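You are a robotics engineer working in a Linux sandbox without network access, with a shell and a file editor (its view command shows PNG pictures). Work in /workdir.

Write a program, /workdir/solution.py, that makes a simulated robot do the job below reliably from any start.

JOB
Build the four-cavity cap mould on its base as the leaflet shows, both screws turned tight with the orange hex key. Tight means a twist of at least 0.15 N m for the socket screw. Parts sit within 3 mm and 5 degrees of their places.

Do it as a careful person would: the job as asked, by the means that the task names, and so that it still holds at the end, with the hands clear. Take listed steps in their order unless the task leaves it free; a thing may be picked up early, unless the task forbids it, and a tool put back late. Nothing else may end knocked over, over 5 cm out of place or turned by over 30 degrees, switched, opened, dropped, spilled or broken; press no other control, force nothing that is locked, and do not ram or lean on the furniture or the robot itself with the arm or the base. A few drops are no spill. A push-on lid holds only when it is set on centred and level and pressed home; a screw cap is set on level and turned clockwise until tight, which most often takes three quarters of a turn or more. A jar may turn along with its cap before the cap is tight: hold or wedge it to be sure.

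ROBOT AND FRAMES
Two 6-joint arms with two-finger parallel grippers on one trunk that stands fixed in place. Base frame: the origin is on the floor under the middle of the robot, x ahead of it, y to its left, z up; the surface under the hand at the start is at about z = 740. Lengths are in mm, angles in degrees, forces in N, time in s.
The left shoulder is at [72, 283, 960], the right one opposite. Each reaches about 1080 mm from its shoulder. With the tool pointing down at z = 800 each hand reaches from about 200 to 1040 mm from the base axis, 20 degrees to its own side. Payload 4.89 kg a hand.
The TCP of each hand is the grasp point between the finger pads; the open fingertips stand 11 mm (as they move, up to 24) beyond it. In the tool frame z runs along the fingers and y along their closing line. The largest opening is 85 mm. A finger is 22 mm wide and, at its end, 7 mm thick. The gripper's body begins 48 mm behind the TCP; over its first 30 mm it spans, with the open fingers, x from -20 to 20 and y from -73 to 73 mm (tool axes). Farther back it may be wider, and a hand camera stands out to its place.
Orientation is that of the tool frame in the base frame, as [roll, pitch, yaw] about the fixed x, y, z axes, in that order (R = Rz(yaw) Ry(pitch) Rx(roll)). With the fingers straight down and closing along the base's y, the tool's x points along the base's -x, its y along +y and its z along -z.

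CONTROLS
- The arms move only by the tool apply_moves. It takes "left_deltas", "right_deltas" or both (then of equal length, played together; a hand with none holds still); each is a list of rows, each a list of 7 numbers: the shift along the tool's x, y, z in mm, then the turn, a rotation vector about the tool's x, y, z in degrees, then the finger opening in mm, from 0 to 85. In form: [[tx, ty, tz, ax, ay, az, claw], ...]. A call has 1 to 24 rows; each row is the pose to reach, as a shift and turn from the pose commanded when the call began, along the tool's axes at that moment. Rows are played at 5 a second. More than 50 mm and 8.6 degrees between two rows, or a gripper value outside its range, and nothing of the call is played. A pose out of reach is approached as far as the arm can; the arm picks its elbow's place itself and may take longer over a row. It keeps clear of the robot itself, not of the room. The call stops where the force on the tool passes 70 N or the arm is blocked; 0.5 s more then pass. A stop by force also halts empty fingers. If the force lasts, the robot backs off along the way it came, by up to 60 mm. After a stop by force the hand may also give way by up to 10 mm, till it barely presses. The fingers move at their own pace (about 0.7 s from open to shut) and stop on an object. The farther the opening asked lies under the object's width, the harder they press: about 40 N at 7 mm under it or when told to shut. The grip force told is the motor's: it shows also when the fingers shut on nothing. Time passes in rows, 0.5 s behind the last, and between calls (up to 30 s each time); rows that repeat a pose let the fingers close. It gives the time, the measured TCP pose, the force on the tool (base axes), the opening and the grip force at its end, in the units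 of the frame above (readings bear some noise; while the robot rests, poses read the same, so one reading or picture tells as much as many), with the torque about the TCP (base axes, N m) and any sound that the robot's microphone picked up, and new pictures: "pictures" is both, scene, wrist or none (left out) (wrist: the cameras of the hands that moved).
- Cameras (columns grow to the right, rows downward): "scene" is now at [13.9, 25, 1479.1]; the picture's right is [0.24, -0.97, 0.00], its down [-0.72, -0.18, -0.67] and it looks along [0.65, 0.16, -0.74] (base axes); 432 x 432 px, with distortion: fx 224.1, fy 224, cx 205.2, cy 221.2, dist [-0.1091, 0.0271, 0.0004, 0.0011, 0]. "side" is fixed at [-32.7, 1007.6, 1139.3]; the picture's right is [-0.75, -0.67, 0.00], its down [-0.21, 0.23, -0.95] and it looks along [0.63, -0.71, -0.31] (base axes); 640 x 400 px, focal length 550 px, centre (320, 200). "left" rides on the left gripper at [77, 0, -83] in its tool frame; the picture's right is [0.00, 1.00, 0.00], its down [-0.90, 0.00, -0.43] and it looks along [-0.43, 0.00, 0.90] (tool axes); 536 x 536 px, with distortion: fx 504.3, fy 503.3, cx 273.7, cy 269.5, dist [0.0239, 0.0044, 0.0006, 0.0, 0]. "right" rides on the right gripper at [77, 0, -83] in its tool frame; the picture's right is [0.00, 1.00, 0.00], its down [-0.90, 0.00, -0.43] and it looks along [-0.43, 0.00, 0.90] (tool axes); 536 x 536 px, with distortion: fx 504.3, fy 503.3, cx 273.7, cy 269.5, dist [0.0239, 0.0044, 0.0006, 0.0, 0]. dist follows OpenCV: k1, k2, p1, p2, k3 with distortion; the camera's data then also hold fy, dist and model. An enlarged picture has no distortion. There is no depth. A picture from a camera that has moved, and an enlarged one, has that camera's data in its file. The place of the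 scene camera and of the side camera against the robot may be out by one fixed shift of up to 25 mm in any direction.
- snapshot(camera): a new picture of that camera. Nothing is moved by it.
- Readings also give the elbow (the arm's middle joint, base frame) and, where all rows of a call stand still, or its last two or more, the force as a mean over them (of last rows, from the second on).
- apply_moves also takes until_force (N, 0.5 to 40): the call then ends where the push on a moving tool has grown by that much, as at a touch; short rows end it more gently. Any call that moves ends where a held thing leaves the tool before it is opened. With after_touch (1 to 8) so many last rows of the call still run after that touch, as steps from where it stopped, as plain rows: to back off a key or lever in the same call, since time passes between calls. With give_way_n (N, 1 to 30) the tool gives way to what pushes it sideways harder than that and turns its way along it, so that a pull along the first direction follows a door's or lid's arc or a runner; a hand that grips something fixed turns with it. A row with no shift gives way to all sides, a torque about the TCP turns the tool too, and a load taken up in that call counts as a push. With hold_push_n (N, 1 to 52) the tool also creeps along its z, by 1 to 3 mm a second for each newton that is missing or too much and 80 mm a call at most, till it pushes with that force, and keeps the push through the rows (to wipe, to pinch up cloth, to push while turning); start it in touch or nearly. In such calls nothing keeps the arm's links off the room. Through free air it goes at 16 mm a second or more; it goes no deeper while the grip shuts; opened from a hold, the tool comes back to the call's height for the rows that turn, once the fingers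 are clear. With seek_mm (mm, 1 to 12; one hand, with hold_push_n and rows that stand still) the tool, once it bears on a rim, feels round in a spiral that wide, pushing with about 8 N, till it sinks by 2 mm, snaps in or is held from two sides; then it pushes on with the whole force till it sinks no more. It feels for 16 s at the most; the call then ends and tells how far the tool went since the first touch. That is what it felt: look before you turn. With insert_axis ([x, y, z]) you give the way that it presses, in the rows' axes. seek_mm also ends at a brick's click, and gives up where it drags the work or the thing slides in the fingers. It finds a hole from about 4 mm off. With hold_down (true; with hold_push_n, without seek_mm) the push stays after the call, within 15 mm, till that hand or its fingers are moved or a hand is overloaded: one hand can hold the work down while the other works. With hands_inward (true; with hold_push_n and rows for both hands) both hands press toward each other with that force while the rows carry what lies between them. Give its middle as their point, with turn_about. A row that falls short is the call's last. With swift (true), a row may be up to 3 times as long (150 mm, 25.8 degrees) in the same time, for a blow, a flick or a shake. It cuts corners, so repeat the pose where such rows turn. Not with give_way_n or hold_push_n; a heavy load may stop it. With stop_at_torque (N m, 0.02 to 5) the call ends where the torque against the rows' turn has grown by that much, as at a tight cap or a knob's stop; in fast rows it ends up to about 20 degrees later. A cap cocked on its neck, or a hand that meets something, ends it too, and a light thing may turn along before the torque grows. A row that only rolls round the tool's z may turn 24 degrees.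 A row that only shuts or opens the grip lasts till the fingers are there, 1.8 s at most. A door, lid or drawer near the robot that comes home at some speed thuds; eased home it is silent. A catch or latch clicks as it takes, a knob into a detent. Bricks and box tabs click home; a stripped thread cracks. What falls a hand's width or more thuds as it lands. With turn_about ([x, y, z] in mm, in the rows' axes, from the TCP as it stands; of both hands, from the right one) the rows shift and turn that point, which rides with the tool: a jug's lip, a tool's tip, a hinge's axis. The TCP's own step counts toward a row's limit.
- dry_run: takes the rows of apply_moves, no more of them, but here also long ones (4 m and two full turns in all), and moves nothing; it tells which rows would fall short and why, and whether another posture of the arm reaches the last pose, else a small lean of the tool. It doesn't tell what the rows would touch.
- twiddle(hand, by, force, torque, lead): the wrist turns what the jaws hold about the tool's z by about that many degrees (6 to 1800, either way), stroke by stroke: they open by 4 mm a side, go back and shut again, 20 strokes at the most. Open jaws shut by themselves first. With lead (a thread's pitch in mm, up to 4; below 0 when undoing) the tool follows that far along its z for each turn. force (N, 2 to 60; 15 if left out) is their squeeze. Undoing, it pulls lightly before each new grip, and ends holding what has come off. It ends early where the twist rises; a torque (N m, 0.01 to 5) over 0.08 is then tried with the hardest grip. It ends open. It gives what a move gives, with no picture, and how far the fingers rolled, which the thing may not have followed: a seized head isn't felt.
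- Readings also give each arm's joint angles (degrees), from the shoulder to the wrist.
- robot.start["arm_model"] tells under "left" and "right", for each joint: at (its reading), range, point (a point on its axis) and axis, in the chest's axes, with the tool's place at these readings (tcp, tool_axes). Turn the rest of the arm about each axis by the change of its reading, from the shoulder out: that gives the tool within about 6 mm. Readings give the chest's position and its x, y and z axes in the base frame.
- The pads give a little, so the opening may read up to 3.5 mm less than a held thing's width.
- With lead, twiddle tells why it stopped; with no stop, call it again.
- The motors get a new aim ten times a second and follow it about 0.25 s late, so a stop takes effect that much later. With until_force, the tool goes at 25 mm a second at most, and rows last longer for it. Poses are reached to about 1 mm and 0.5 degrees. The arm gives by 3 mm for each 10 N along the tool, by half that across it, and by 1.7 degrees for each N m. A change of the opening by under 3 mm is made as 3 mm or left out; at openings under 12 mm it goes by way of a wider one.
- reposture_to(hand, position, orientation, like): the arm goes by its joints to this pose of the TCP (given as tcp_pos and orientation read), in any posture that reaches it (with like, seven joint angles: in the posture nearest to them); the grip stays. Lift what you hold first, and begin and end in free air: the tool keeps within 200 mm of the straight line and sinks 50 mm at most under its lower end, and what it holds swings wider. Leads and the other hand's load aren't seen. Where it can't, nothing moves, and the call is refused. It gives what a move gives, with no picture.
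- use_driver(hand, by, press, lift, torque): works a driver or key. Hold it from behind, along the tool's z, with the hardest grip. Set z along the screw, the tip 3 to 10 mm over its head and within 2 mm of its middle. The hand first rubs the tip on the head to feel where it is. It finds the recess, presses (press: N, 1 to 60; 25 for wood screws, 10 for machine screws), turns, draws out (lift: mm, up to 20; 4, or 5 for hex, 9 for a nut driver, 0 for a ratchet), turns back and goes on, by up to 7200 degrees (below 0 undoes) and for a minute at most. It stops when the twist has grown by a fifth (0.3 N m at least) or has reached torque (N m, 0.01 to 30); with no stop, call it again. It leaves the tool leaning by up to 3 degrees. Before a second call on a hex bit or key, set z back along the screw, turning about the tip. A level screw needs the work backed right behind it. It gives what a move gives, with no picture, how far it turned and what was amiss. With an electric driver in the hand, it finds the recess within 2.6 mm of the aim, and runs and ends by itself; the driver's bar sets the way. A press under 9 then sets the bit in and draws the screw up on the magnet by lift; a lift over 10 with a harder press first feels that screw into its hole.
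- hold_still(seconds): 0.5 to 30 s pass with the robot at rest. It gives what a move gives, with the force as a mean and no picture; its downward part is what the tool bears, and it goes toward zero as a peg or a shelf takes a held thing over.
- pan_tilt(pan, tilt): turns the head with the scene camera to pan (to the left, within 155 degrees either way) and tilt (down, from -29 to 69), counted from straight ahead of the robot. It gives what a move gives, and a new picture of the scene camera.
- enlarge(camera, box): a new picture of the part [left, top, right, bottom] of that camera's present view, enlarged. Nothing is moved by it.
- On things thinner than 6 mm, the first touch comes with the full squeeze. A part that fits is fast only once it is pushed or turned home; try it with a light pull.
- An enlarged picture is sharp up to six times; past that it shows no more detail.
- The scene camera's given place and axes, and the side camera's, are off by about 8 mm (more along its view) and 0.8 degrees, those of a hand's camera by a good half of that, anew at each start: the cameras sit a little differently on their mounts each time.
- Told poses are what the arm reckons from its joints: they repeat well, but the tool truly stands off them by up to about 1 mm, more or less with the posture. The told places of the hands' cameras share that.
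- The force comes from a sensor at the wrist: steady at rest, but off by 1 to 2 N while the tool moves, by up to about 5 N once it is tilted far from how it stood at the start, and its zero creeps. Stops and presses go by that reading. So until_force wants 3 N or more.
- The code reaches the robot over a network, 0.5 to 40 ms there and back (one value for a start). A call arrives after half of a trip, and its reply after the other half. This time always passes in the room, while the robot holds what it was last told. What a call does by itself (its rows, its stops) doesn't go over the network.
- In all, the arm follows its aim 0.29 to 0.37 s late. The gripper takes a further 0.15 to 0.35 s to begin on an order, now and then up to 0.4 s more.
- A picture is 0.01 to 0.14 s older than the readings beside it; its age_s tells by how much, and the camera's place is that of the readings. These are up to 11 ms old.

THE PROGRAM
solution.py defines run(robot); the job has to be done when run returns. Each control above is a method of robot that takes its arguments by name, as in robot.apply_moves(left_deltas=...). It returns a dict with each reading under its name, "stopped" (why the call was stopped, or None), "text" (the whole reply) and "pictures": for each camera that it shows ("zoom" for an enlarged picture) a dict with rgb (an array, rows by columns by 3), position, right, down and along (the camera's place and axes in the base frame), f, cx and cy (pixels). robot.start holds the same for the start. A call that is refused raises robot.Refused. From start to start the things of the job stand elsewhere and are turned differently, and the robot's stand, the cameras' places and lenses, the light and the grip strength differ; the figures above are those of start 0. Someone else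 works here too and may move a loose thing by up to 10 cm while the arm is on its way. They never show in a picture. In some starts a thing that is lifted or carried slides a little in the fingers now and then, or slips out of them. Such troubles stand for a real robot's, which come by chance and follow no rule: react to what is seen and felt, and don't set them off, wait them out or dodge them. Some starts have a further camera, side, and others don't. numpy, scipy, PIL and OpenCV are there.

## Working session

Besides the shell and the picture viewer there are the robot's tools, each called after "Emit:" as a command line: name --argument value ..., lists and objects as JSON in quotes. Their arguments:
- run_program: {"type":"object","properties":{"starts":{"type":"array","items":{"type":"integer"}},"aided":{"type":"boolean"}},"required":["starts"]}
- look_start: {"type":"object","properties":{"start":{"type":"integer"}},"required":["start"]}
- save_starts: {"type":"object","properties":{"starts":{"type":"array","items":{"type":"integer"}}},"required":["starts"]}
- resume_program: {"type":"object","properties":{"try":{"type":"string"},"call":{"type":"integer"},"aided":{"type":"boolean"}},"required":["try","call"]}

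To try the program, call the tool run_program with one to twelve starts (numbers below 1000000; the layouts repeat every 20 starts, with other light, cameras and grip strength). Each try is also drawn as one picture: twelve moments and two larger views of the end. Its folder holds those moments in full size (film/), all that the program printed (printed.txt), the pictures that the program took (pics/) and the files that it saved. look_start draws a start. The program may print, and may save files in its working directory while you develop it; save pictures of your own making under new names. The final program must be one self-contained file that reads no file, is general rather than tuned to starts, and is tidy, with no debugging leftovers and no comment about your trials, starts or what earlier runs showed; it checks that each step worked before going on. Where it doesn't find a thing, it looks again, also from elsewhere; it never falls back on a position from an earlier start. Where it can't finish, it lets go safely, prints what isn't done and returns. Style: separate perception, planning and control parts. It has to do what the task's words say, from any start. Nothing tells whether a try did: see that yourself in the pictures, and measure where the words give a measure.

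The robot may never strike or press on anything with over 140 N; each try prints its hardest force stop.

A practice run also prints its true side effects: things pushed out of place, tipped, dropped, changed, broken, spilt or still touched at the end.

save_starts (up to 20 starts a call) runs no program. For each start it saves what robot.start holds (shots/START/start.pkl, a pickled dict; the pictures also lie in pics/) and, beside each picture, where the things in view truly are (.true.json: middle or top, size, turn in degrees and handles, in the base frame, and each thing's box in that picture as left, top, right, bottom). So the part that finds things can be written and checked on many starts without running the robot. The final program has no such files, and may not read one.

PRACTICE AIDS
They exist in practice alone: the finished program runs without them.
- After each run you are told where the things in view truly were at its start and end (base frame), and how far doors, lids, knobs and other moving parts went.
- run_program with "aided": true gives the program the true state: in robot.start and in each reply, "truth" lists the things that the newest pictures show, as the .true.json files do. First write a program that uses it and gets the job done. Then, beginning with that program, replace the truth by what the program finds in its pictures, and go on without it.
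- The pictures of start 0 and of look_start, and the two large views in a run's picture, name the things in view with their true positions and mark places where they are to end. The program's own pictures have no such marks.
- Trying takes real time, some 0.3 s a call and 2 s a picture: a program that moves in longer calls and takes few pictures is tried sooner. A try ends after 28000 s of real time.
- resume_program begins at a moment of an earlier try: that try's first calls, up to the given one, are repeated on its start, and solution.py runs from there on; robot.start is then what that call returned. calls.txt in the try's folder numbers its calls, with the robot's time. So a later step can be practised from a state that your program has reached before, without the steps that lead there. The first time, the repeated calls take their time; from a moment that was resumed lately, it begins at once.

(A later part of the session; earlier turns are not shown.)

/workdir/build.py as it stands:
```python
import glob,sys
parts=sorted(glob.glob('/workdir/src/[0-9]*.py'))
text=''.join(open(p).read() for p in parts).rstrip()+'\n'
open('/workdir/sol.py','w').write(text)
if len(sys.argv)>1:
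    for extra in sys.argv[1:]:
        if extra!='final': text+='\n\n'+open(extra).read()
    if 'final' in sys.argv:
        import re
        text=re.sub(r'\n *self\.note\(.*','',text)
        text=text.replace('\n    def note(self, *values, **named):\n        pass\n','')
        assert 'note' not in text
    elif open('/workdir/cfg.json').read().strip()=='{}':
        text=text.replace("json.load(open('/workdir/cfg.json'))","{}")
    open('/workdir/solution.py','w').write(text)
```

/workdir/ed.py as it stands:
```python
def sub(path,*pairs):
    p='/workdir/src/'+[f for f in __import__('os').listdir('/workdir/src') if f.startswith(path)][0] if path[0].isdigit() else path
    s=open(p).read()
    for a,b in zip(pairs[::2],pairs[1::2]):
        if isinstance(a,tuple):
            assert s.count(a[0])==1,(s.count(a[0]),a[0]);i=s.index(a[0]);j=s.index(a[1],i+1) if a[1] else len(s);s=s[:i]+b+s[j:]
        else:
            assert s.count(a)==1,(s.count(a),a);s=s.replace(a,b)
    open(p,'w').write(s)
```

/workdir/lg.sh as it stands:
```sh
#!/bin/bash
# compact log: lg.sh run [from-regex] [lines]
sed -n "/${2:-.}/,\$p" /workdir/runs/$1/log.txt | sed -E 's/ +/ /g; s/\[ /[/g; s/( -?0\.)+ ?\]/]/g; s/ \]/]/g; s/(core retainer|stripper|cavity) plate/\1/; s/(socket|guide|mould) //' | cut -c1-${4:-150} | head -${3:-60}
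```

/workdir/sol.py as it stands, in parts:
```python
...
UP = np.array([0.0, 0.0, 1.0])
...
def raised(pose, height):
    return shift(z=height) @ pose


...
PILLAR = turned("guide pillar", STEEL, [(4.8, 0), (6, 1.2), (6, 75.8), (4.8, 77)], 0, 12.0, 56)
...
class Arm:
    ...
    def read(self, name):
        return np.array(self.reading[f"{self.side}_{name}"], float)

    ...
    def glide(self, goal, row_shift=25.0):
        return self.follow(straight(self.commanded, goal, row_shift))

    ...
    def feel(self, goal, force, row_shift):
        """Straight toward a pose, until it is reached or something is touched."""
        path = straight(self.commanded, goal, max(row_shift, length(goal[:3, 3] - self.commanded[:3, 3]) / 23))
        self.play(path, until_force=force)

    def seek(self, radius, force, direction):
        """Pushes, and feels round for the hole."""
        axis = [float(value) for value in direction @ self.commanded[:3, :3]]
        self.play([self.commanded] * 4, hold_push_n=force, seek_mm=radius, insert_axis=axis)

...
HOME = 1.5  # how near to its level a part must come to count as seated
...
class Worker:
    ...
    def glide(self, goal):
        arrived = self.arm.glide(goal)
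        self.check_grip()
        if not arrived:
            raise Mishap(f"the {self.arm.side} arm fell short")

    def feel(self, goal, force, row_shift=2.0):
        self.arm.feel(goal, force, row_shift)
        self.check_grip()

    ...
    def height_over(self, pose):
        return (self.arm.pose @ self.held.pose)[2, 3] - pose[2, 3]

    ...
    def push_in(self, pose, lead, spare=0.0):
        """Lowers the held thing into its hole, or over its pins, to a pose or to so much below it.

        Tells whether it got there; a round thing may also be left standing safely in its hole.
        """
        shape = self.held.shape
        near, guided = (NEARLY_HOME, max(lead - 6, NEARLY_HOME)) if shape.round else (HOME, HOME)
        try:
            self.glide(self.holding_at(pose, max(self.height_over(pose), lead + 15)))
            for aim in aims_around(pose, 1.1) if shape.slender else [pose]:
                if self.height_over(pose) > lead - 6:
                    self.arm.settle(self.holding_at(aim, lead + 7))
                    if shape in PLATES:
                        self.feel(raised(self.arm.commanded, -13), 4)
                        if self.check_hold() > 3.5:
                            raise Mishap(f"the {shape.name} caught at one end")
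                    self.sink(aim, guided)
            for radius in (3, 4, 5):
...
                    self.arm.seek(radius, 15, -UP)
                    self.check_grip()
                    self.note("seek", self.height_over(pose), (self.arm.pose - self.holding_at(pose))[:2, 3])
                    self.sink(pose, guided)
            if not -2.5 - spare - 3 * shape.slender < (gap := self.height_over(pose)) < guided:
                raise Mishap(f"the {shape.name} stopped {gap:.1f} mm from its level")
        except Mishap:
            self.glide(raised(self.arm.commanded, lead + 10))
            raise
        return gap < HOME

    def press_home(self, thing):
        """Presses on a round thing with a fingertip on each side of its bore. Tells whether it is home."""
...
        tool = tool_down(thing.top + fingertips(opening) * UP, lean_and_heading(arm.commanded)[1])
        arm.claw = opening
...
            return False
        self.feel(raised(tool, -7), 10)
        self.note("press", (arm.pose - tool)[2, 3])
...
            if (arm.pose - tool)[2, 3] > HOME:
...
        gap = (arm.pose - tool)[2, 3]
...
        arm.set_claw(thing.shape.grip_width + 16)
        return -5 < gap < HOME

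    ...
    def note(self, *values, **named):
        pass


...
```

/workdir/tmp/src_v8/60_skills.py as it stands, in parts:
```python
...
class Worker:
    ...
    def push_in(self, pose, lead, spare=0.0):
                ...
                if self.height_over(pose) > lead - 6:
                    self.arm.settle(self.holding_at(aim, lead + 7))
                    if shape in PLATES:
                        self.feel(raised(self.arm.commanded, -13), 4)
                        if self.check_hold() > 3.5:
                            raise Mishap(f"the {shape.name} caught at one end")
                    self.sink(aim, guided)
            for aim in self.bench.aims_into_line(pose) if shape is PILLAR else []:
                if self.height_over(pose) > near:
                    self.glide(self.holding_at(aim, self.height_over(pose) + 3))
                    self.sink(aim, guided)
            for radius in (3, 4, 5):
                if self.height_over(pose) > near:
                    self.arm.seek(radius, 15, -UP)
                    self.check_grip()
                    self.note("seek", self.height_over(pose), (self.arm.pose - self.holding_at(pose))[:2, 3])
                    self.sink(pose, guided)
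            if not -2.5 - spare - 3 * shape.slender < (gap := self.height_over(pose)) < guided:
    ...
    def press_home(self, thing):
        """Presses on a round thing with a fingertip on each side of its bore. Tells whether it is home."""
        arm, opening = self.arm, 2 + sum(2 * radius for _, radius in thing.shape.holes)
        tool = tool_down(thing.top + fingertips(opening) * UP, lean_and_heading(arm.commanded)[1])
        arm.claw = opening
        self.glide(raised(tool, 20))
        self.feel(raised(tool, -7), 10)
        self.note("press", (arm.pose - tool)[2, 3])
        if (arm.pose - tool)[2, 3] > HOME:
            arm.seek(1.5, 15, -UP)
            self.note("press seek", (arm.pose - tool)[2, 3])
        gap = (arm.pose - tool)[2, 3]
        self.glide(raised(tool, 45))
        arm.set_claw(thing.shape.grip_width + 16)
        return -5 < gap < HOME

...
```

```bash
cd /workdir && python3 - <<'E'
from ed import *
sub('60',('            for force in (15, 22, 30) if shape is PILLAR','            for radius in (3, 4, 5)'),'',
'''                if self.height_over(pose) > near:
                    self.arm.seek(radius''','''                if self.height_over(pose) > (guided if shape.slender else near):
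                    self.arm.seek(radius''',
'2 + sum(2 * radius for _, radius in thing.shape.holes)','sum(2 * radius + 2 for _, radius in thing.shape.holes)',
'''        self.glide(raised(tool, 20))
        self.feel(raised(tool, -7), 10)''','''        self.glide(raised(tool, 30))
        self.feel(raised(tool, -7), 10)''',
'''        if (arm.pose - tool)[2, 3] > HOME:
            arm.seek(1.5, 15, -UP)
            self.note("press seek", (arm.pose - tool)[2, 3])
''','''        for force in (15, 28, 40):
            if (arm.pose - tool)[2, 3] > HOME:
                arm.seek(1.5, force, -UP)
                self.note("press seek", (arm.pose - tool)[2, 3], arm.read("force"), (arm.pose - tool)[:2, 3], arm.reading["stopped"])
''',
'''        self.glide(raised(tool, 45))
        arm.set_claw''','''        arm.glide(raised(tool, 45))
        arm.set_claw''',
'''        self.glide(raised(tool, 30))
        self.feel(raised(tool, -7), 10)''','''        if not arm.glide(raised(tool, 30)):
            return False
        self.feel(raised(tool, -7), 10)''')
E
python3 build.py dev.py && python3 -c "import solution"
```

```text
(no output)
```

Emit:
resume_program --try "040_start121" --call 383

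```text
start 121: the program ran to its end; ended at 1292 s after 252 calls; force stops 0; side effects: none; picture: runs/042_start121/film.png
truly, at the start (base frame, mm): mould base middle [453.0, 212.0, 752.0], turned -90.0 degrees; core retainer plate middle [269.0, 523.0, 746.0], turned 97.0 degrees; stripper plate middle [394.0, 550.0, 746.0], turned -88.0 degrees; cavity plate middle [629.0, 508.0, 753.0], turned -165.0 degrees; core middle [293.0, 287.0, 764.0], turned 48.0 degrees; stripper ring middle [566.0, 224.0, 746.0], turned -103.0 degrees; core middle [306.0, -164.0, 764.0], turned -10.0 degrees; stripper ring middle [267.0, 177.0, 746.0], turned 39.0 degrees; core middle [374.0, 29.0, 764.0], turned 84.0 degrees; stripper ring middle [337.0, 98.0, 746.0], turned -6.0 degrees; core middle [588.0, -155.0, 764.0], turned 157.0 degrees; stripper ring middle [428.0, -66.0, 746.0], turned -27.0 degrees; guide pillar middle [516.0, -31.0, 783.0], turned -93.0 degrees; guide bush middle [272.0, -116.0, 756.0], turned 71.0 degrees; guide pillar middle [514.0, -71.0, 783.0], turned -93.0 degrees; guide bush middle [227.0, -194.0, 756.0], turned 86.0 degrees
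truly, at the end (base frame, mm): mould base middle [453.0, 212.0, 752.0], turned -90.0 degrees; core retainer plate middle [453.0, 211.0, 771.0], turned 90.0 degrees; stripper plate middle [394.0, 550.0, 746.0], turned -88.0 degrees; cavity plate middle [629.0, 508.0, 753.0], turned -165.0 degrees; core middle [453.0, 149.0, 783.0], turned 47.0 degrees; stripper ring middle [566.0, 224.0, 746.0], turned -103.0 degrees; core middle [453.0, 275.0, 783.0], turned -40.0 degrees; stripper ring middle [267.0, 177.0, 746.0], turned 39.0 degrees; core middle [453.0, 190.0, 783.0], turned 128.0 degrees; stripper ring middle [337.0, 98.0, 746.0], turned -6.0 degrees; core middle [453.0, 232.0, 783.0], turned -114.0 degrees; stripper ring middle [428.0, -66.0, 746.0], turned -27.0 degrees; guide pillar middle [454.0, 94.0, 784.0], turned -147.0 degrees; guide bush middle [272.0, -116.0, 756.0], turned 71.0 degrees; guide pillar middle [453.0, 329.0, 784.0], turned -79.0 degrees; guide bush middle [227.0, -194.0, 756.0], turned 86.0 degrees
guide pillar does not go home; guide pillar does not go home; guide pillar does not go home; The mould is built. | seeks 13 | real 1099 s
```

```bash
cd /workdir; r=$(ls runs | tail -1); ./lg.sh $r . 100 | grep -E "^#|touch|twist|seek|press|retainer|again|!"
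```

```text
#11 fit the pillar call 385 t 737.0 left
 396 trim core retainer 0.80/127 [-0.3 -0.07 0. 0. 0. 0.01]
 402 touch 18.95 [-0.8 -0.9 0.7] [0.3 0.26]
 403 touch 18.85 [-0.6 -1. 0.9] [0.4 0.26]
 407 press 18.79
 408 press seek 18.59 [-0.7 -0.6 7.5] [0.66 -0.5] None
 409 press seek 18.49 [-1.3 -0.7 8.4] [0.86] None
 410 press seek 18.39 [-0.3 -0.8 7.7] [1.16] None
the pillar does not go home; trying again
 460 trim core retainer 0.76/127 [-0.02 0.25 0. 0. 0. 0.07]
 466 touch 18.69 [-0.7 -0.6 1.1] [0.25 0.36]
 467 touch 18.59 [-0.3 -0.8 0.9] [0.25 0.36]
 471 press 18.39
 472 press seek 18.29 [-1.9 -0.7 8.2] [1.9 -1.38] None
 473 press seek 18.69 [-3.3 -0.2 8.3] [3.4 -2.48] None
 474 press seek 18.39 [-2.4 0. 8.5] [3.7 -2.48] None
the pillar does not go home; trying again
 524 trim core retainer 0.78/92 [0.23 -0.22 0. 0. 0. -0.03]
 530 touch 18.54 [-0.3 -0.6 0.8] [0.75 0.53]
 531 touch 18.44 [-0.8 -0.8 1.4] [0.85 0.53]
 535 press 18.38
 536 press seek -0.32 [-1.6 -0.5 1.7] [-0.09 -1.07] stopped in row 4 (left hand): it sank and bears again, or is
#11 fit the pillar call 539 t 1064.5 left
#12 fit the pillar call 539 t 1064.5 left
 550 trim core retainer 0.75/99 [1.27 -0.18]
 556 touch 18.76 [-1.6 -0.9 0.9] [-0.43 0.33]
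 557 touch 18.76 [-1.2 -0.8 0.4] [-0.43 0.23]
 561 press 18.68
 562 press seek 18.68 [-1.8 -0.4 7.9] [1.93 -2.15] None
 563 press seek 18.48 [-0.6 -0.1 7.7] [0.33 -2.05] None
 564 press seek 18.48 [-1.8 0. 7.6] [1.03 -3.85] None
the pillar does not go home; trying again
 615 trim core retainer 0.75/94 [-0.1 -0.08 0. 0. 0. 0.08]
 621 touch 18.92 [-1.8 -1.1 0.5] [-0.09 0.01]
 622 touch 18.92 [-1.8 -1.3 0.6] [0.01 0.01]
 626 press 18.58
 627 press seek 18.68 [-1.9 -0.1 7.8] [1.9 -1.64] None
 628 press seek 13.48 [-1.1 -0.8 5.2] [1.4 -2.54] None
 629 press seek -0.22 [-1.3 -0.5 2.4] [2.3 -1.74] stopped in row 4 (left hand): it sank and bears again, or is
#12 fit the pillar call 632 t 1286.0 left
```

```bash
cd /workdir && cat src/60_skills.py
```

```text
# ======================================================================================
# Skills: looking and handling, each step checked
# ======================================================================================

SEEN = 0.45  # the least edge support of a thing that counts as found
PLAIN = 0.55  # the same for a thing against a clear background
GLIMPSED = 0.3  # the same for a thing that has been felt, too
HOME = 1.5  # how near to its level a part must come to count as seated
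NEARLY_HOME = 3.5  # from where a round part is let go and pressed the rest of the way
SIGHTING_HEIGHT = 40.0  # of the key's tip over the light face against which it is seen


class Worker:
    """Both arms, one working at a time, and what they know of the bench."""

    def __init__(self, robot):
        self.robot, self.bench = robot, Bench()
        self.arms = {side: Arm(robot, side) for side in ("left", "right")}
        self.arm = self.arms["left"]
        self.held = None
        self.surveyed, self.rounds = [], 0

    # ---- getting about ----

    def hand(self):
        return self.bench.hand(self.arm.posture, self.arm.opening if self.held else self.arm.claw, self.held)

    def travel(self, goal, onward=()):
        """Goes to a pose from which the arm can also reach the onward ones, if need be by a detour."""
        arm, route = self.arm, partial(self.bench.route, self.hand())
        for stops in ([], [shift(x=120) @ arm.commanded], [shift(x=-150) @ arm.commanded]):
            legs = [route(*ends) for ends in zip([arm.commanded, *stops], [*stops, goal])]
            if all(legs) and arm.can_follow([*members(legs), *onward]):
                arrived = arm.follow(members(legs))
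                self.check_grip()
                if arrived:
                    return
                break
        self.bench.refused.append((arm.posture, goal))
        raise Mishap(f"the {arm.side} arm has no clear way")

    def glide(self, goal):
        arrived = self.arm.glide(goal)
        self.check_grip()
        if not arrived:
            raise Mishap(f"the {self.arm.side} arm fell short")

    def feel(self, goal, force, row_shift=2.0):
        self.arm.feel(goal, force, row_shift)
        self.check_grip()

    def check_grip(self):
        if self.held and (self.arm.opening < 4 or "left the tool" in str(self.arm.reading["stopped"])):
            thing, self.held = self.held, None
            self.bench.lost.append([thing])
            raise Mishap(f"the {thing.shape.name} slipped out of the fingers")

    def park(self):
        self.travel(self.arm.posture.around(400, 62, self.bench.table + 330))

    def use(self, posture):
        if posture.side != self.arm.side:
            self.park()
            self.arm = self.arms[posture.side]
            self.bench.set_level(self.arm.table)
        for radius, roll in product((330, 400), (90, -90)):
            if self.arm.posture != posture:
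                self.travel(self.arm.posture.around(radius, 10, self.bench.table + 200, roll))
                with suppress(self.robot.Refused):
                    self.arm.flip_wrist()
        if self.arm.posture != posture:
            raise Mishap("the wrist could not be flipped")

    # ---- finding things ----

    def views_from(self, tools, look=None):
        views = []
        for tool in tools:
            with suppress(Mishap):
                self.travel(tool)
                if self.arm.claw < WIDE_OPEN:
                    self.arm.set_claw(WIDE_OPEN)
                views.append((look or self.arm.look)())
        return views

    def views_around(self, spot, distance, look=None):
        tools = poses_around(self.bench.hand(self.arm.posture), spot, self.bench.things, distance, self.bench.headroom)
        return self.views_from(tools if self.arm.read("joint angles")[6] > 0 else tools[::-1], look)

    def survey(self):
        """Looks over the whole table with both hands, each time from other places."""
        views = []
        for side in sorted(self.arms, key=lambda side: side == self.arm.side):
            self.use(Posture(side))
            own_views = self.views_from(survey_poses(side, self.bench.table, self.rounds))
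            if self.arm.camera.wood is None:
                self.arm.camera.learn_wood(own_views)
            views += own_views
        self.rounds += 1
        return views

    def take_stock(self):
        for _ in range(3):
            if self.bench.lost:
                self.surveyed += self.survey()
                self.bench.discover(self.surveyed, self.bench.lost)
        if self.bench.mould in self.bench.lost:
            raise Mishap("the mould base was not found")
        self.bench.map_wood(self.surveyed)
        for side in ("right", "left"):
            if not self.arms[side].camera.calibrated:
                self.use(Posture(side))
                self.calibrate()

    def calibrate(self):
        """Measures how the working hand's camera sits, by views of a large thing from all round."""
        bench, camera = self.bench, self.arm.camera
        choices = [calibration_poses(bench.hand(self.arm.posture), group[0].top, bench.things)
                   for group in (bench.mould, bench.holder) if group in bench.groups]
        views = [view for view in self.surveyed if view.camera is camera] + self.views_from(max(choices, key=len))
        landmarks = [group for group in bench.groups if group[0].shape is not LEAFLET]
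        for group, move in zip(landmarks, calibrate(camera, views, [group[0] for group in landmarks])):
            move_things(group, move)
        bench.table = self.arm.table = bench.mould[0].pose[2, 3]

    def look_over(self, spot):
        """Looks for what is lost, first around a spot and then all over the table."""
        bench = self.bench
        self.search(self.views_around(np.r_[spot[:2], bench.table], 320))
        if bench.lost:
            self.search(self.survey())

    def search(self, views):
        bench = self.bench
        if not views:
            return
        bench.lose_vanished(views)
        bench.discover(views, [group for group in bench.lost if not group[0].shape.grip_width])
        for group in [group for group in bench.lost if group[0].shape.grip_width]:
            for spot in Search(views, bench.things, bench.table).suspect_spots(group[0].shape, bench.in_the_open, 2):
                if group in bench.lost:
                    self.examine(group, spot)

    def examine(self, group, spot):
        """Looks closely from all sides whether a lost part lies at a spot, and how."""
        bench, shape = self.bench, group[0].shape
        side = min(self.arms, key=lambda side: abs(length((Posture(side).root - spot)[:2]) - 560) - 120 * (side == self.arm.side))
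        self.use(Posture(side))
        if len(views := self.views_around(spot, 210 if shape.round else 330)) < 2:
            return
        search = Search(views, bench.things, bench.table)
        spots = search.suspect_spots(shape, lambda points: bench.in_the_open(points) & (
            length((points - spot)[..., :2]) < 50 + length(np.ptp(shape.bounds, axis=0))), 2)
        merit, thing = max(members(search.candidates(shape, spot) for spot in spots),
                           key=lambda pair: pair[0], default=(0.0, None))
        self.note("examine", shape.name, merit, spot, thing and thing.middle, thing and thing.tilt)
        if merit < (GLIMPSED if shape.round and shape.colour in (STEEL, BLACK) else SEEN):
            return
        if shape.round:
            closer = partial(self.arm.look_closer, thing.middle, np.hypot(shape.radius, shape.height / 2) + 6)
            views = self.views_around(thing.middle, 210, closer) or views
            ways_up = [thing, thing.overturned()] if shape.reversible else [thing]
            fits = [freely_fitted(views, way, bench.things) for way in ways_up]
            fit, thing = max(fits, key=lambda pair: pair[0].support)
            self.note("closer", *[pair[0].support for pair in fits], thing.middle, thing.tilt)
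            if fit.support < GLIMPSED:
                return
        bench.recover(group, thing)

    def obstacles(self, view, things):
        in_hand = moved([self.held], view.tool) if self.held else []
        return self.bench.besides(*things) + in_hand + [ROBOT_SHELF]

    def refit(self, view, group, reach):
        """Updates a group that stands on the table, or gives it up as lost."""
        fit = on_table(view, group, reach, self.obstacles(view, group))
        first = moved(group, fit.move)[0]
        self.note("refit", first.shape.name, fit)
        wrong_colour = first.shape.round and first.upright and colour_share(view, first, first.shape.colour) < 0.3
        if fit.support < (SEEN if first.upright else GLIMPSED) or wrong_colour:
            self.bench.lose(group)
            raise Mishap(f"the {first.shape.name} is not where it was")
        if len(group) == 1 or max(apart(fit.move @ end, end) for end in ends_of(first)) > 2.0:
            move_things(group, fit.move)
        if len(group) > 1:  # what rides on the first thing has play, so that one has the last word
            fit = on_table(view, group[:1], 1.0, self.obstacles(view, group[:1]))
            self.note("own", fit)
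            if fit.count >= 60 and fit.support >= SEEN:
                move_things(group, fit.move)

    def trim(self, view, thing, leeway, least=SEEN):
        """Updates a thing that has a little play in its seat. Tells whether it was seen."""
        pivot = thing.pose @ shift(z=min(15.0, thing.shape.height))
        fit = Locator([view], [thing], pivot, leeway, self.obstacles(view, [thing]), grain=max(*leeway, 4) / 5).best()
        self.note("trim", thing.shape.name, fit)
        if fit.support >= SEEN:
            move_things([thing], fit.move)
        return fit.support >= least

    def confirm(self, thing):
        """Updates a thing that is about to be picked up, and what carries it."""
        view, group = self.arm.look(), self.bench.group_of(thing)
        try:
            self.refit(view, group, 10.0 if thing.upright else 3.0)
            if thing is not group[0] and not self.trim(view, thing, PLAY_IN_HOLDER[thing.shape]):
                self.bench.mislay(thing)
                raise Mishap(f"the {thing.shape.name} was not seen in the holder")
        except Mishap:
            self.bench.refused.append((self.arm.posture, view.tool))
            raise

    def check_mould(self, view):
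        bench = self.bench
        self.refit(view, bench.mould, 4.0)
        if bench.top_plate().shape is not BASE:
            self.trim(view, bench.top_plate(), [1.5, 1.5, 0, 0, 0, 0.6])

    def check_seated(self, thing):
        shape = thing.shape
        view = self.arm.look_closer(thing.top, shape.radius + 15) if shape.round else self.arm.look()
        if not self.trim(view, thing, [2, 2, 0, 0, 0, 0 if shape.round else 1], GLIMPSED):
            self.bench.mislay(thing)
            raise Mishap(f"the {shape.name} is not seen in its place")

    def check_pins(self, above):
        """Measures the tops of the two parts over which the held plate has to go."""
        for pin in self.bench.pins():
            self.travel(pin_lookout(self.hand(), above, pin.top, self.bench.things))
            if not self.trim(self.arm.look_closer(pin.top, pin.shape.radius + 15), pin, [4, 4, 0, 0, 0, 0]):
                self.put_down()
                self.travel(raised(self.arm.posture.above(pin.pose), pin.shape.height + 40))
                self.check_mould(self.arm.look())
                self.check_seated(pin)
                raise Mishap(f"the {pin.shape.name} was not seen beside the plate")

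    def check_hold(self):
        """Measures how the held part sits in the fingers. Tells how far its foot has slid or swung."""
        held, shape = self.held, self.held.shape
        if not held.spanned_by(self.arm.opening):
            raise Mishap(f"the {shape.name} has turned in the fingers")
        extent = np.hypot(shape.radius, shape.height / 2) + 14
        view = self.arm.look_closer(apply(self.arm.pose, held.middle), extent) if shape.round else self.arm.look()
        pivot, yaw = view.tool @ shift(*apply(held.pose, shape.waist)), 0 if shape.round else 1
        near, far = [Locator([view], moved([held], view.tool), pivot, leeway, self.bench.things, held=True).best()
                     for leeway in ([1.5, 1, 0.5, 1, 2, yaw], [8, 1, 10, 1, 32, yaw])]
        fit = far if far.support > near.support + 0.08 else near
        self.note("hold", shape.name, near, far, pivot=pivot)
        if fit.support < GLIMPSED:
            raise Mishap(f"the {shape.name} was not made out in the fingers")
        before, held.pose = ends_of(held), inverse(view.tool) @ fit.move @ view.tool @ held.pose
        return length(np.subtract(ends_of(held), before)[:, :3, 3]).max()

    # ---- picking up and setting down ----

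    def best_grasp(self, thing, postures, holds):
        options = [grasp for posture in postures for grasp in self.bench.grasps(posture, thing, holds)[:1]]
        return min(options, default=None, key=lambda grasp: grasp.cost + (grasp.posture != self.arm.posture))

    def approach(self, thing, postures, holds):
        """Brings the open fingers just above a thing, looking on the way. Gives the grasp, if there is one."""
        shape = thing.shape
        clear = 6 + (shape.height - shape.grip_level if thing.upright else min(np.ptp(thing.skin[:, 2]), 40))
        for _ in range(3):
            grasp, expected = self.best_grasp(thing, postures, holds), thing.pose
            if not grasp:
                return None
            self.note("grasp", grasp.posture.side, grasp.posture.flipped, holds.index(grasp.hold), len(holds), grasp.cost)
            self.use(grasp.posture)
            self.arm.claw = grasp.opening
            self.travel(grasp.tool(thing.pose, clear + (40 if shape.round else 60)), [grasp.tool(thing.pose)])
            self.confirm(thing)
            if apart(thing.pose, expected) < 6:
                expected = thing.pose
                self.feel(grasp.tool(thing.pose, clear), 6, 4.0)
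                self.confirm(thing)
                if apart(thing.pose, expected) < 3:
                    return grasp
        raise Mishap(f"the {shape.name} does not stay in its place")

    def pick(self, thing, postures, holds):
        """Lifts a thing by one of the holds. Tells whether any of the postures could get at it."""
        grasp, shape = self.approach(thing, postures, holds), thing.shape
        if not grasp:
            return False
        tool = grasp.tool(thing.pose)
        self.feel(tool, 6, 4.0)
        arrived = self.arm.pose[2, 3] < tool[2, 3] + 2.5
        if arrived:
            self.arm.set_claw(0)
        if not grasp.hold.spanned_by(self.arm.opening):
            self.arm.set_claw(grasp.opening)
            self.glide(grasp.tool(thing.pose, 70))
            self.bench.refused.append((grasp.posture, tool))
< truncated lines 295-296 >
... 'get round'} the {shape.name}")
        offset = (inverse(self.arm.pose) @ thing.pose - grasp.hold.pose) @ np.r_[shape.waist, 1]
        self.bench.take(thing)
        self.held = Hold(shape, shift(offset[0], 0, offset[2]) @ grasp.hold.pose, grasp.hold.width)
        self.glide(grasp.tool(thing.pose, 45))
        return True

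    def placings(self, posture, hold, pose):
        options = self.bench.grasps(posture, Thing(hold.shape, pose), [hold], self.arm.read("joint angles")[6])
        return sorted(options, key=lambda grasp: grasp.cost + 3 * (grasp.spin % 180 != 0))

    def able_postures(self, shape, pose):
        thing, holds, loose = Thing(shape, pose), usual_holds(shape)[:1], self.bench.loose(shape)
        return [posture for posture in POSTURES if self.bench.grasps(posture, thing, holds, ignored=loose)]

    def best_placing(self, pose):
        options = self.placings(self.arm.posture, self.held, pose)
        if not options:
            raise Mishap(f"the hand cannot bring the {self.held.shape.name} to its place")
        return options[0]

    def holding_at(self, pose, height=0.0):
        """The tool pose that has the held thing so high above a pose."""
        return raised(pose, height) @ inverse(self.held.pose)

    def height_over(self, pose):
        return (self.arm.pose @ self.held.pose)[2, 3] - pose[2, 3]

    def let_go(self, pose, opening, group):
        """Opens the fingers and rises clear. The thing joins a group on the bench."""
        thing, self.held = Thing(self.held.shape, pose), None
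        self.bench.add(thing, group)
        self.arm.set_claw(opening)
        self.arm.glide(raised(self.arm.commanded, thing.shape.height - thing.shape.grip_level + 55))
        return thing

    def sink(self, pose, guided):
        """Feels down for as long as the held thing gets lower. Until its seat guides it, it is set straight if it slides."""
        shape = self.held.shape
        for force in (6, 8, 8, 8):
            gap = self.height_over(pose)
            self.feel(raised(self.arm.commanded, -max(gap, 0) - 3), force)
            self.note("touch", self.height_over(pose), self.arm.read("force"), (self.arm.pose - self.holding_at(pose))[:2, 3])
            if abs(self.height_over(pose)) < HOME:
                break
            if not shape.slender and not 0 < self.height_over(pose) < guided and self.check_hold() > 2.0:
                if moved([self.held], self.arm.pose)[0].tilt > 6:
                    raise Mishap(f"the {shape.name} has turned in the fingers")
                self.glide(self.holding_at(pose, self.height_over(pose) + 2))
            elif not HOME < self.height_over(pose) < gap - 0.5:
                break

    def push_in(self, pose, lead, spare=0.0):
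        """Lowers the held thing into its hole, or over its pins, to a pose or to so much below it.

        Tells whether it got there; a round thing may also be left standing safely in its hole.
        """
        shape = self.held.shape
        near, guided = (NEARLY_HOME, max(lead - 6, NEARLY_HOME)) if shape.round else (HOME, HOME)
        try:
            self.glide(self.holding_at(pose, max(self.height_over(pose), lead + 15)))
            for aim in aims_around(pose, 1.1) if shape.slender else [pose]:
                if self.height_over(pose) > lead - 6:
                    self.arm.settle(self.holding_at(aim, lead + 7))
                    if shape in PLATES:
                        self.feel(raised(self.arm.commanded, -13), 4)
                        if self.check_hold() > 3.5:
                            raise Mishap(f"the {shape.name} caught at one end")
                    self.sink(aim, guided)
            for radius in (3, 4, 5):
                if self.height_over(pose) > (guided if shape.slender else near):
                    self.arm.seek(radius, 15, -UP)
                    self.check_grip()
                    self.note("seek", self.height_over(pose), (self.arm.pose - self.holding_at(pose))[:2, 3])
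                    self.sink(pose, guided)
            if not -2.5 - spare - 3 * shape.slender < (gap := self.height_over(pose)) < guided:
                raise Mishap(f"the {shape.name} stopped {gap:.1f} mm from its level")
        except Mishap:
            self.glide(raised(self.arm.commanded, lead + 10))
            raise
        return gap < HOME

    def press_home(self, thing):
        """Presses on a round thing with a fingertip on each side of its bore. Tells whether it is home."""
        arm, opening = self.arm, sum(2 * radius + 2 for _, radius in thing.shape.holes)
        tool = tool_down(thing.top + fingertips(opening) * UP, lean_and_heading(arm.commanded)[1])
        arm.claw = opening
        if not arm.glide(raised(tool, 30)):
            return False
        self.feel(raised(tool, -7), 10)
        self.note("press", (arm.pose - tool)[2, 3])
        for force in (15, 28, 40):
            if (arm.pose - tool)[2, 3] > HOME:
                arm.seek(1.5, force, -UP)
                self.note("press seek", (arm.pose - tool)[2, 3], arm.read("force"), (arm.pose - tool)[:2, 3], arm.reading["stopped"])
        gap = (arm.pose - tool)[2, 3]
        arm.glide(raised(tool, 45))
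        arm.set_claw(thing.shape.grip_width + 16)
        return -5 < gap < HOME

    def set_aside(self, takers):
        """Sets the held part on a free spot of the table, where one of these postures can take it."""
        shape = self.held.shape
        pose, placing = self.bench.resting_place(self.arm.posture, self.held, self.arm.pose[:3, 3], takers)
        pose = pose @ turn(z=placing.spin)
        self.travel(self.holding_at(pose, 70))
        with suppress(Mishap):
            self.check_hold()
        self.glide(self.holding_at(pose, 55))
        self.feel(self.holding_at(pose, 12), 4, 4.0)
        if self.height_over(pose) > 15:
            self.bench.laid.append(pose[:2, 3])
            raise Mishap(f"something lies where the {shape.name} was to be set down")
        self.feel(self.holding_at(pose, -4), 3, 1.0)
        thing = self.let_go(pose, placing.opening, [])
        if thing.tilt > 1:  # it may have rolled or tipped
            self.bench.laid.append(thing.middle[:2])
            self.find_again(thing, thing.middle)

    def find_again(self, thing, spot):
        self.bench.mislay(thing)
        self.examine([thing], spot)

    def shove(self, thing):
        """Pushes a thing that the fingers cannot get round into the open."""
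        posture, start, end = next(self.bench.shoves(thing), 3 * [None])
        if not posture:
            raise Mishap(f"no hand can get at the {thing.shape.name}")
        self.note("shove", thing.shape.name, start[:3, 3], end[:3, 3])
        self.use(posture)
        self.arm.claw = 0.0
        self.travel(raised(start, 70), [start, end])
        self.feel(start, 4, 4.0)
        if self.arm.pose[2, 3] < start[2, 3] + 2.5:
            self.feel(end, 12)
        self.glide(raised(self.arm.commanded, 80))
        self.find_again(thing, thing.middle + (self.arm.pose - start)[:3, 3] * [1, 1, 0])

    def put_down(self, takers=POSTURES):
        slot = self.bench.holder[0].pose @ KEY_SLOT
        if self.held and self.held.shape is KEY and self.held.tilt > 130 and self.placings(self.arm.posture, self.held, slot):
            self.stand_key_in_holder()
        elif self.held:
            self.set_aside(takers)

    def nearest(self, shape):
        if not self.bench.loose(shape):
            raise Mishap(f"the {shape.name} was not found")
        base = self.bench.mould[0]  # what lies on it is in the way, and comes first
        return min(self.bench.loose(shape), key=lambda thing: (not overlap(thing, base), apart(thing.pose, self.arm.pose)))

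    def fetch(self, shape, able):
        """Takes a loose thing upright with one of the able postures, first moving it or standing it up if need be."""
        self.put_down()
        for _ in range(5):
            thing = self.nearest(shape)
            if self.pick(thing, able, righting_holds(thing)):
                if thing.upright:
                    return
            elif not self.pick(thing, POSTURES, righting_holds(thing) + makeshift_holds(thing)):
                self.shove(thing)
            self.put_down(able)
        raise Mishap(f"the {shape.name} could not be taken upright")

    # ---- fitting parts ----

    def install(self, seat):
        bench, shape = self.bench, seat.shape
        if bench.seated.get(seat) in bench.mould:
            return
        if not self.held or self.held.shape is not shape:
            self.fetch(shape, self.able_postures(shape, raised(bench.seat_pose(seat), seat.proud)))
        placing = self.best_placing(raised(bench.seat_pose(seat), seat.proud))
        above = placing.tool(raised(bench.seat_pose(seat), seat.lead + 35))
        if shape.round:
            self.travel(lookout(self.hand(), above, bench.things), [raised(above, -seat.lead - 35)])
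            self.check_mould(self.arm.look())
        else:
            self.check_pins(above)
            self.travel(above, [raised(above, -seat.lead - 35)])
        self.check_hold()
        pose = bench.seat_pose(seat) @ turn(z=placing.spin)
        home = self.push_in(raised(pose, seat.proud), seat.lead - seat.proud, seat.proud)
        thing = bench.seated[seat] = self.let_go(pose, placing.opening, bench.mould)
        if (seat.proud or not home) and not self.press_home(thing):
            bench.mislay(thing)
            raise Mishap(f"the {shape.name} does not go home")
        self.check_seated(thing)

    # ---- the key ----

    def sight_key(self):
        """Measures in which direction the key's tip shows. Tells how far off it was thought to be."""
        held, before = self.held, self.held.pose
        for _ in range(2):
            view = self.arm.look_closer((self.arm.pose @ held.pose)[:3, 3], 25)
            tip = Thing(KEY_TIP, view.tool @ held.pose)
            pivot = view.tool @ shift(*held.pose[:3, 3])
            near, far = [Locator([view], [tip], pivot, [*reach, 0, 0, 0, 0], held=True).best()
                         for reach in ((3, 3), (15, 5))]
            fit = far if far.support > near.support + 0.08 else near
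            self.note("tip", near, far, pivot=pivot)
            if fit.support >= PLAIN:
                held.pose = inverse(view.tool) @ fit.move @ tip.pose
                return apart(held.pose, before)
            self.check_hold()
        raise Mishap("the key's tip was not made out")

    def gauge_key(self, spot):
        """Finds how far off the sighted tip is, by touching a spot with it, and then how the key leans."""
        held = self.held
        self.glide(self.holding_at(spot, 25))
        self.feel(self.holding_at(spot, -10), 4)
        ray = (held.pose - CAMERA @ self.arm.camera.mount)[:3, 3]
        self.note("gauge", self.height_over(spot))
        held.pose = shift(*ray * self.height_over(spot) / (spot[:3, :3] @ held.pose[:3, :3].T @ -ray)[2]) @ held.pose
        self.glide(raised(self.arm.pose, SIGHTING_HEIGHT))
        view = self.arm.look()
        pivot = view.tool @ shift(*held.pose[:3, 3])
        fit = Locator([view], moved([held], view.tool), pivot, [0, 0, 0, 1, 10, 1], held=True).best()
        self.note("hold", fit, pivot=pivot)
        held.pose = inverse(view.tool) @ fit.move @ view.tool @ held.pose
        self.note("key", step_of(turn(y=180) @ held.pose))

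    def sighting_pose(self, spot):
        return self.holding_at(key_before(spot, self.held.pose, SIGHTING_HEIGHT))

    def stroke(self, head):
        """Sets the key on a screw and turns it clockwise, pressing. Tells whether the twist stopped it."""
        self.glide(self.holding_at(head, SCREW_TRAVEL + 4))
        self.feel(self.holding_at(head, -SOCKET_DEPTH - 2), 4)
        self.note("key touch", self.height_over(head))
        for _ in range(2):
            self.arm.twist(head[:3, 3], np.linspace(0, -STROKE / 2, 19)[1:], hold_push_n=8, stop_at_torque=2 * TIGHT_TORQUE)
            self.check_grip()
            if self.arm.reading["stopped"]:
                return "torque" in self.arm.reading["stopped"]
        return False

    def tighten(self, number):
        bench = self.bench
        screw = [thing for thing in bench.mould if thing.shape is SCREW][number]
        able = [posture for posture in self.able_postures(KEY, bench.holder[0].pose @ KEY_SLOT) if can_stroke(bench.hand(posture, KEY.grip_width), screw.top)]
        if not self.held or self.held.width != KEY.grip_width or self.arm.posture not in able:
            self.fetch(KEY, able)
        arm = self.arm
        self.travel(raised(self.sighting_pose(stroke_start(arm.posture, bench.ledge(screw))), 30))
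        self.check_mould(arm.look())
        head, ledge = [stroke_start(arm.posture, spot) for spot in (bench.tight_head(screw), bench.ledge(screw))]
        aims = [head] + aims_around(head, 0.9)
        in_doubt = True
        for _ in range(14):
            arm.follow(arm.posture.sweep(arm.commanded, self.sighting_pose(ledge)))
            self.check_grip()
            if self.sight_key() > 1.2 or in_doubt:
                self.gauge_key(ledge)
            if length((self.held.pose - usual_holds(KEY)[0].pose)[:3, 3]) > 11:
                self.put_down()
                raise Mishap("the key has slid in the fingers")
            resisted = self.stroke(aims[0])
            short = self.height_over(head) + SOCKET_DEPTH
            self.note("stroke", short, resisted, arm.read("force"), arm.read("wrist_torque"))
            if not resisted:
                self.glide(head @ turn(z=2) @ inverse(head) @ arm.pose)  # frees the key's flats
            self.glide(raised(arm.pose, 28 - short))
            if resisted and abs(short) < HOME:
                screw.pose = raised(head, -SCREW.height)
                return
            missed = short > SCREW_TRAVEL
            in_doubt = missed or resisted or short < -HOME
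            aims = aims[1:] + aims[:1] if missed else aims
        raise Mishap("the screw does not come tight")

    def put_key_back(self):
        slot = self.bench.holder[0].pose @ KEY_SLOT
        self.put_down()
        if not self.nearest(KEY).upright or apart(self.nearest(KEY).pose, slot) > 6:
            self.fetch(KEY, self.able_postures(KEY, slot))
            self.stand_key_in_holder()

    def stand_key_in_holder(self):
        bench, holder = self.bench, self.bench.holder[0]
        placing = self.best_placing(holder.pose @ KEY_SLOT)
        middle = level(HOLDER.height * UP, 90 + placing.spin)
        self.travel(raised(self.sighting_pose(holder.pose @ middle), 20))
        self.refit(self.arm.look(), bench.holder, 6.0)
        with suppress(Mishap):
            self.sight_key()
        self.gauge_key(holder.pose @ middle)
        pose = holder.pose @ KEY_SLOT @ turn(z=placing.spin)
        self.push_in(pose, 29)
        self.let_go(pose, placing.opening, bench.holder)

    def note(self, *values, **named):
        pass
```

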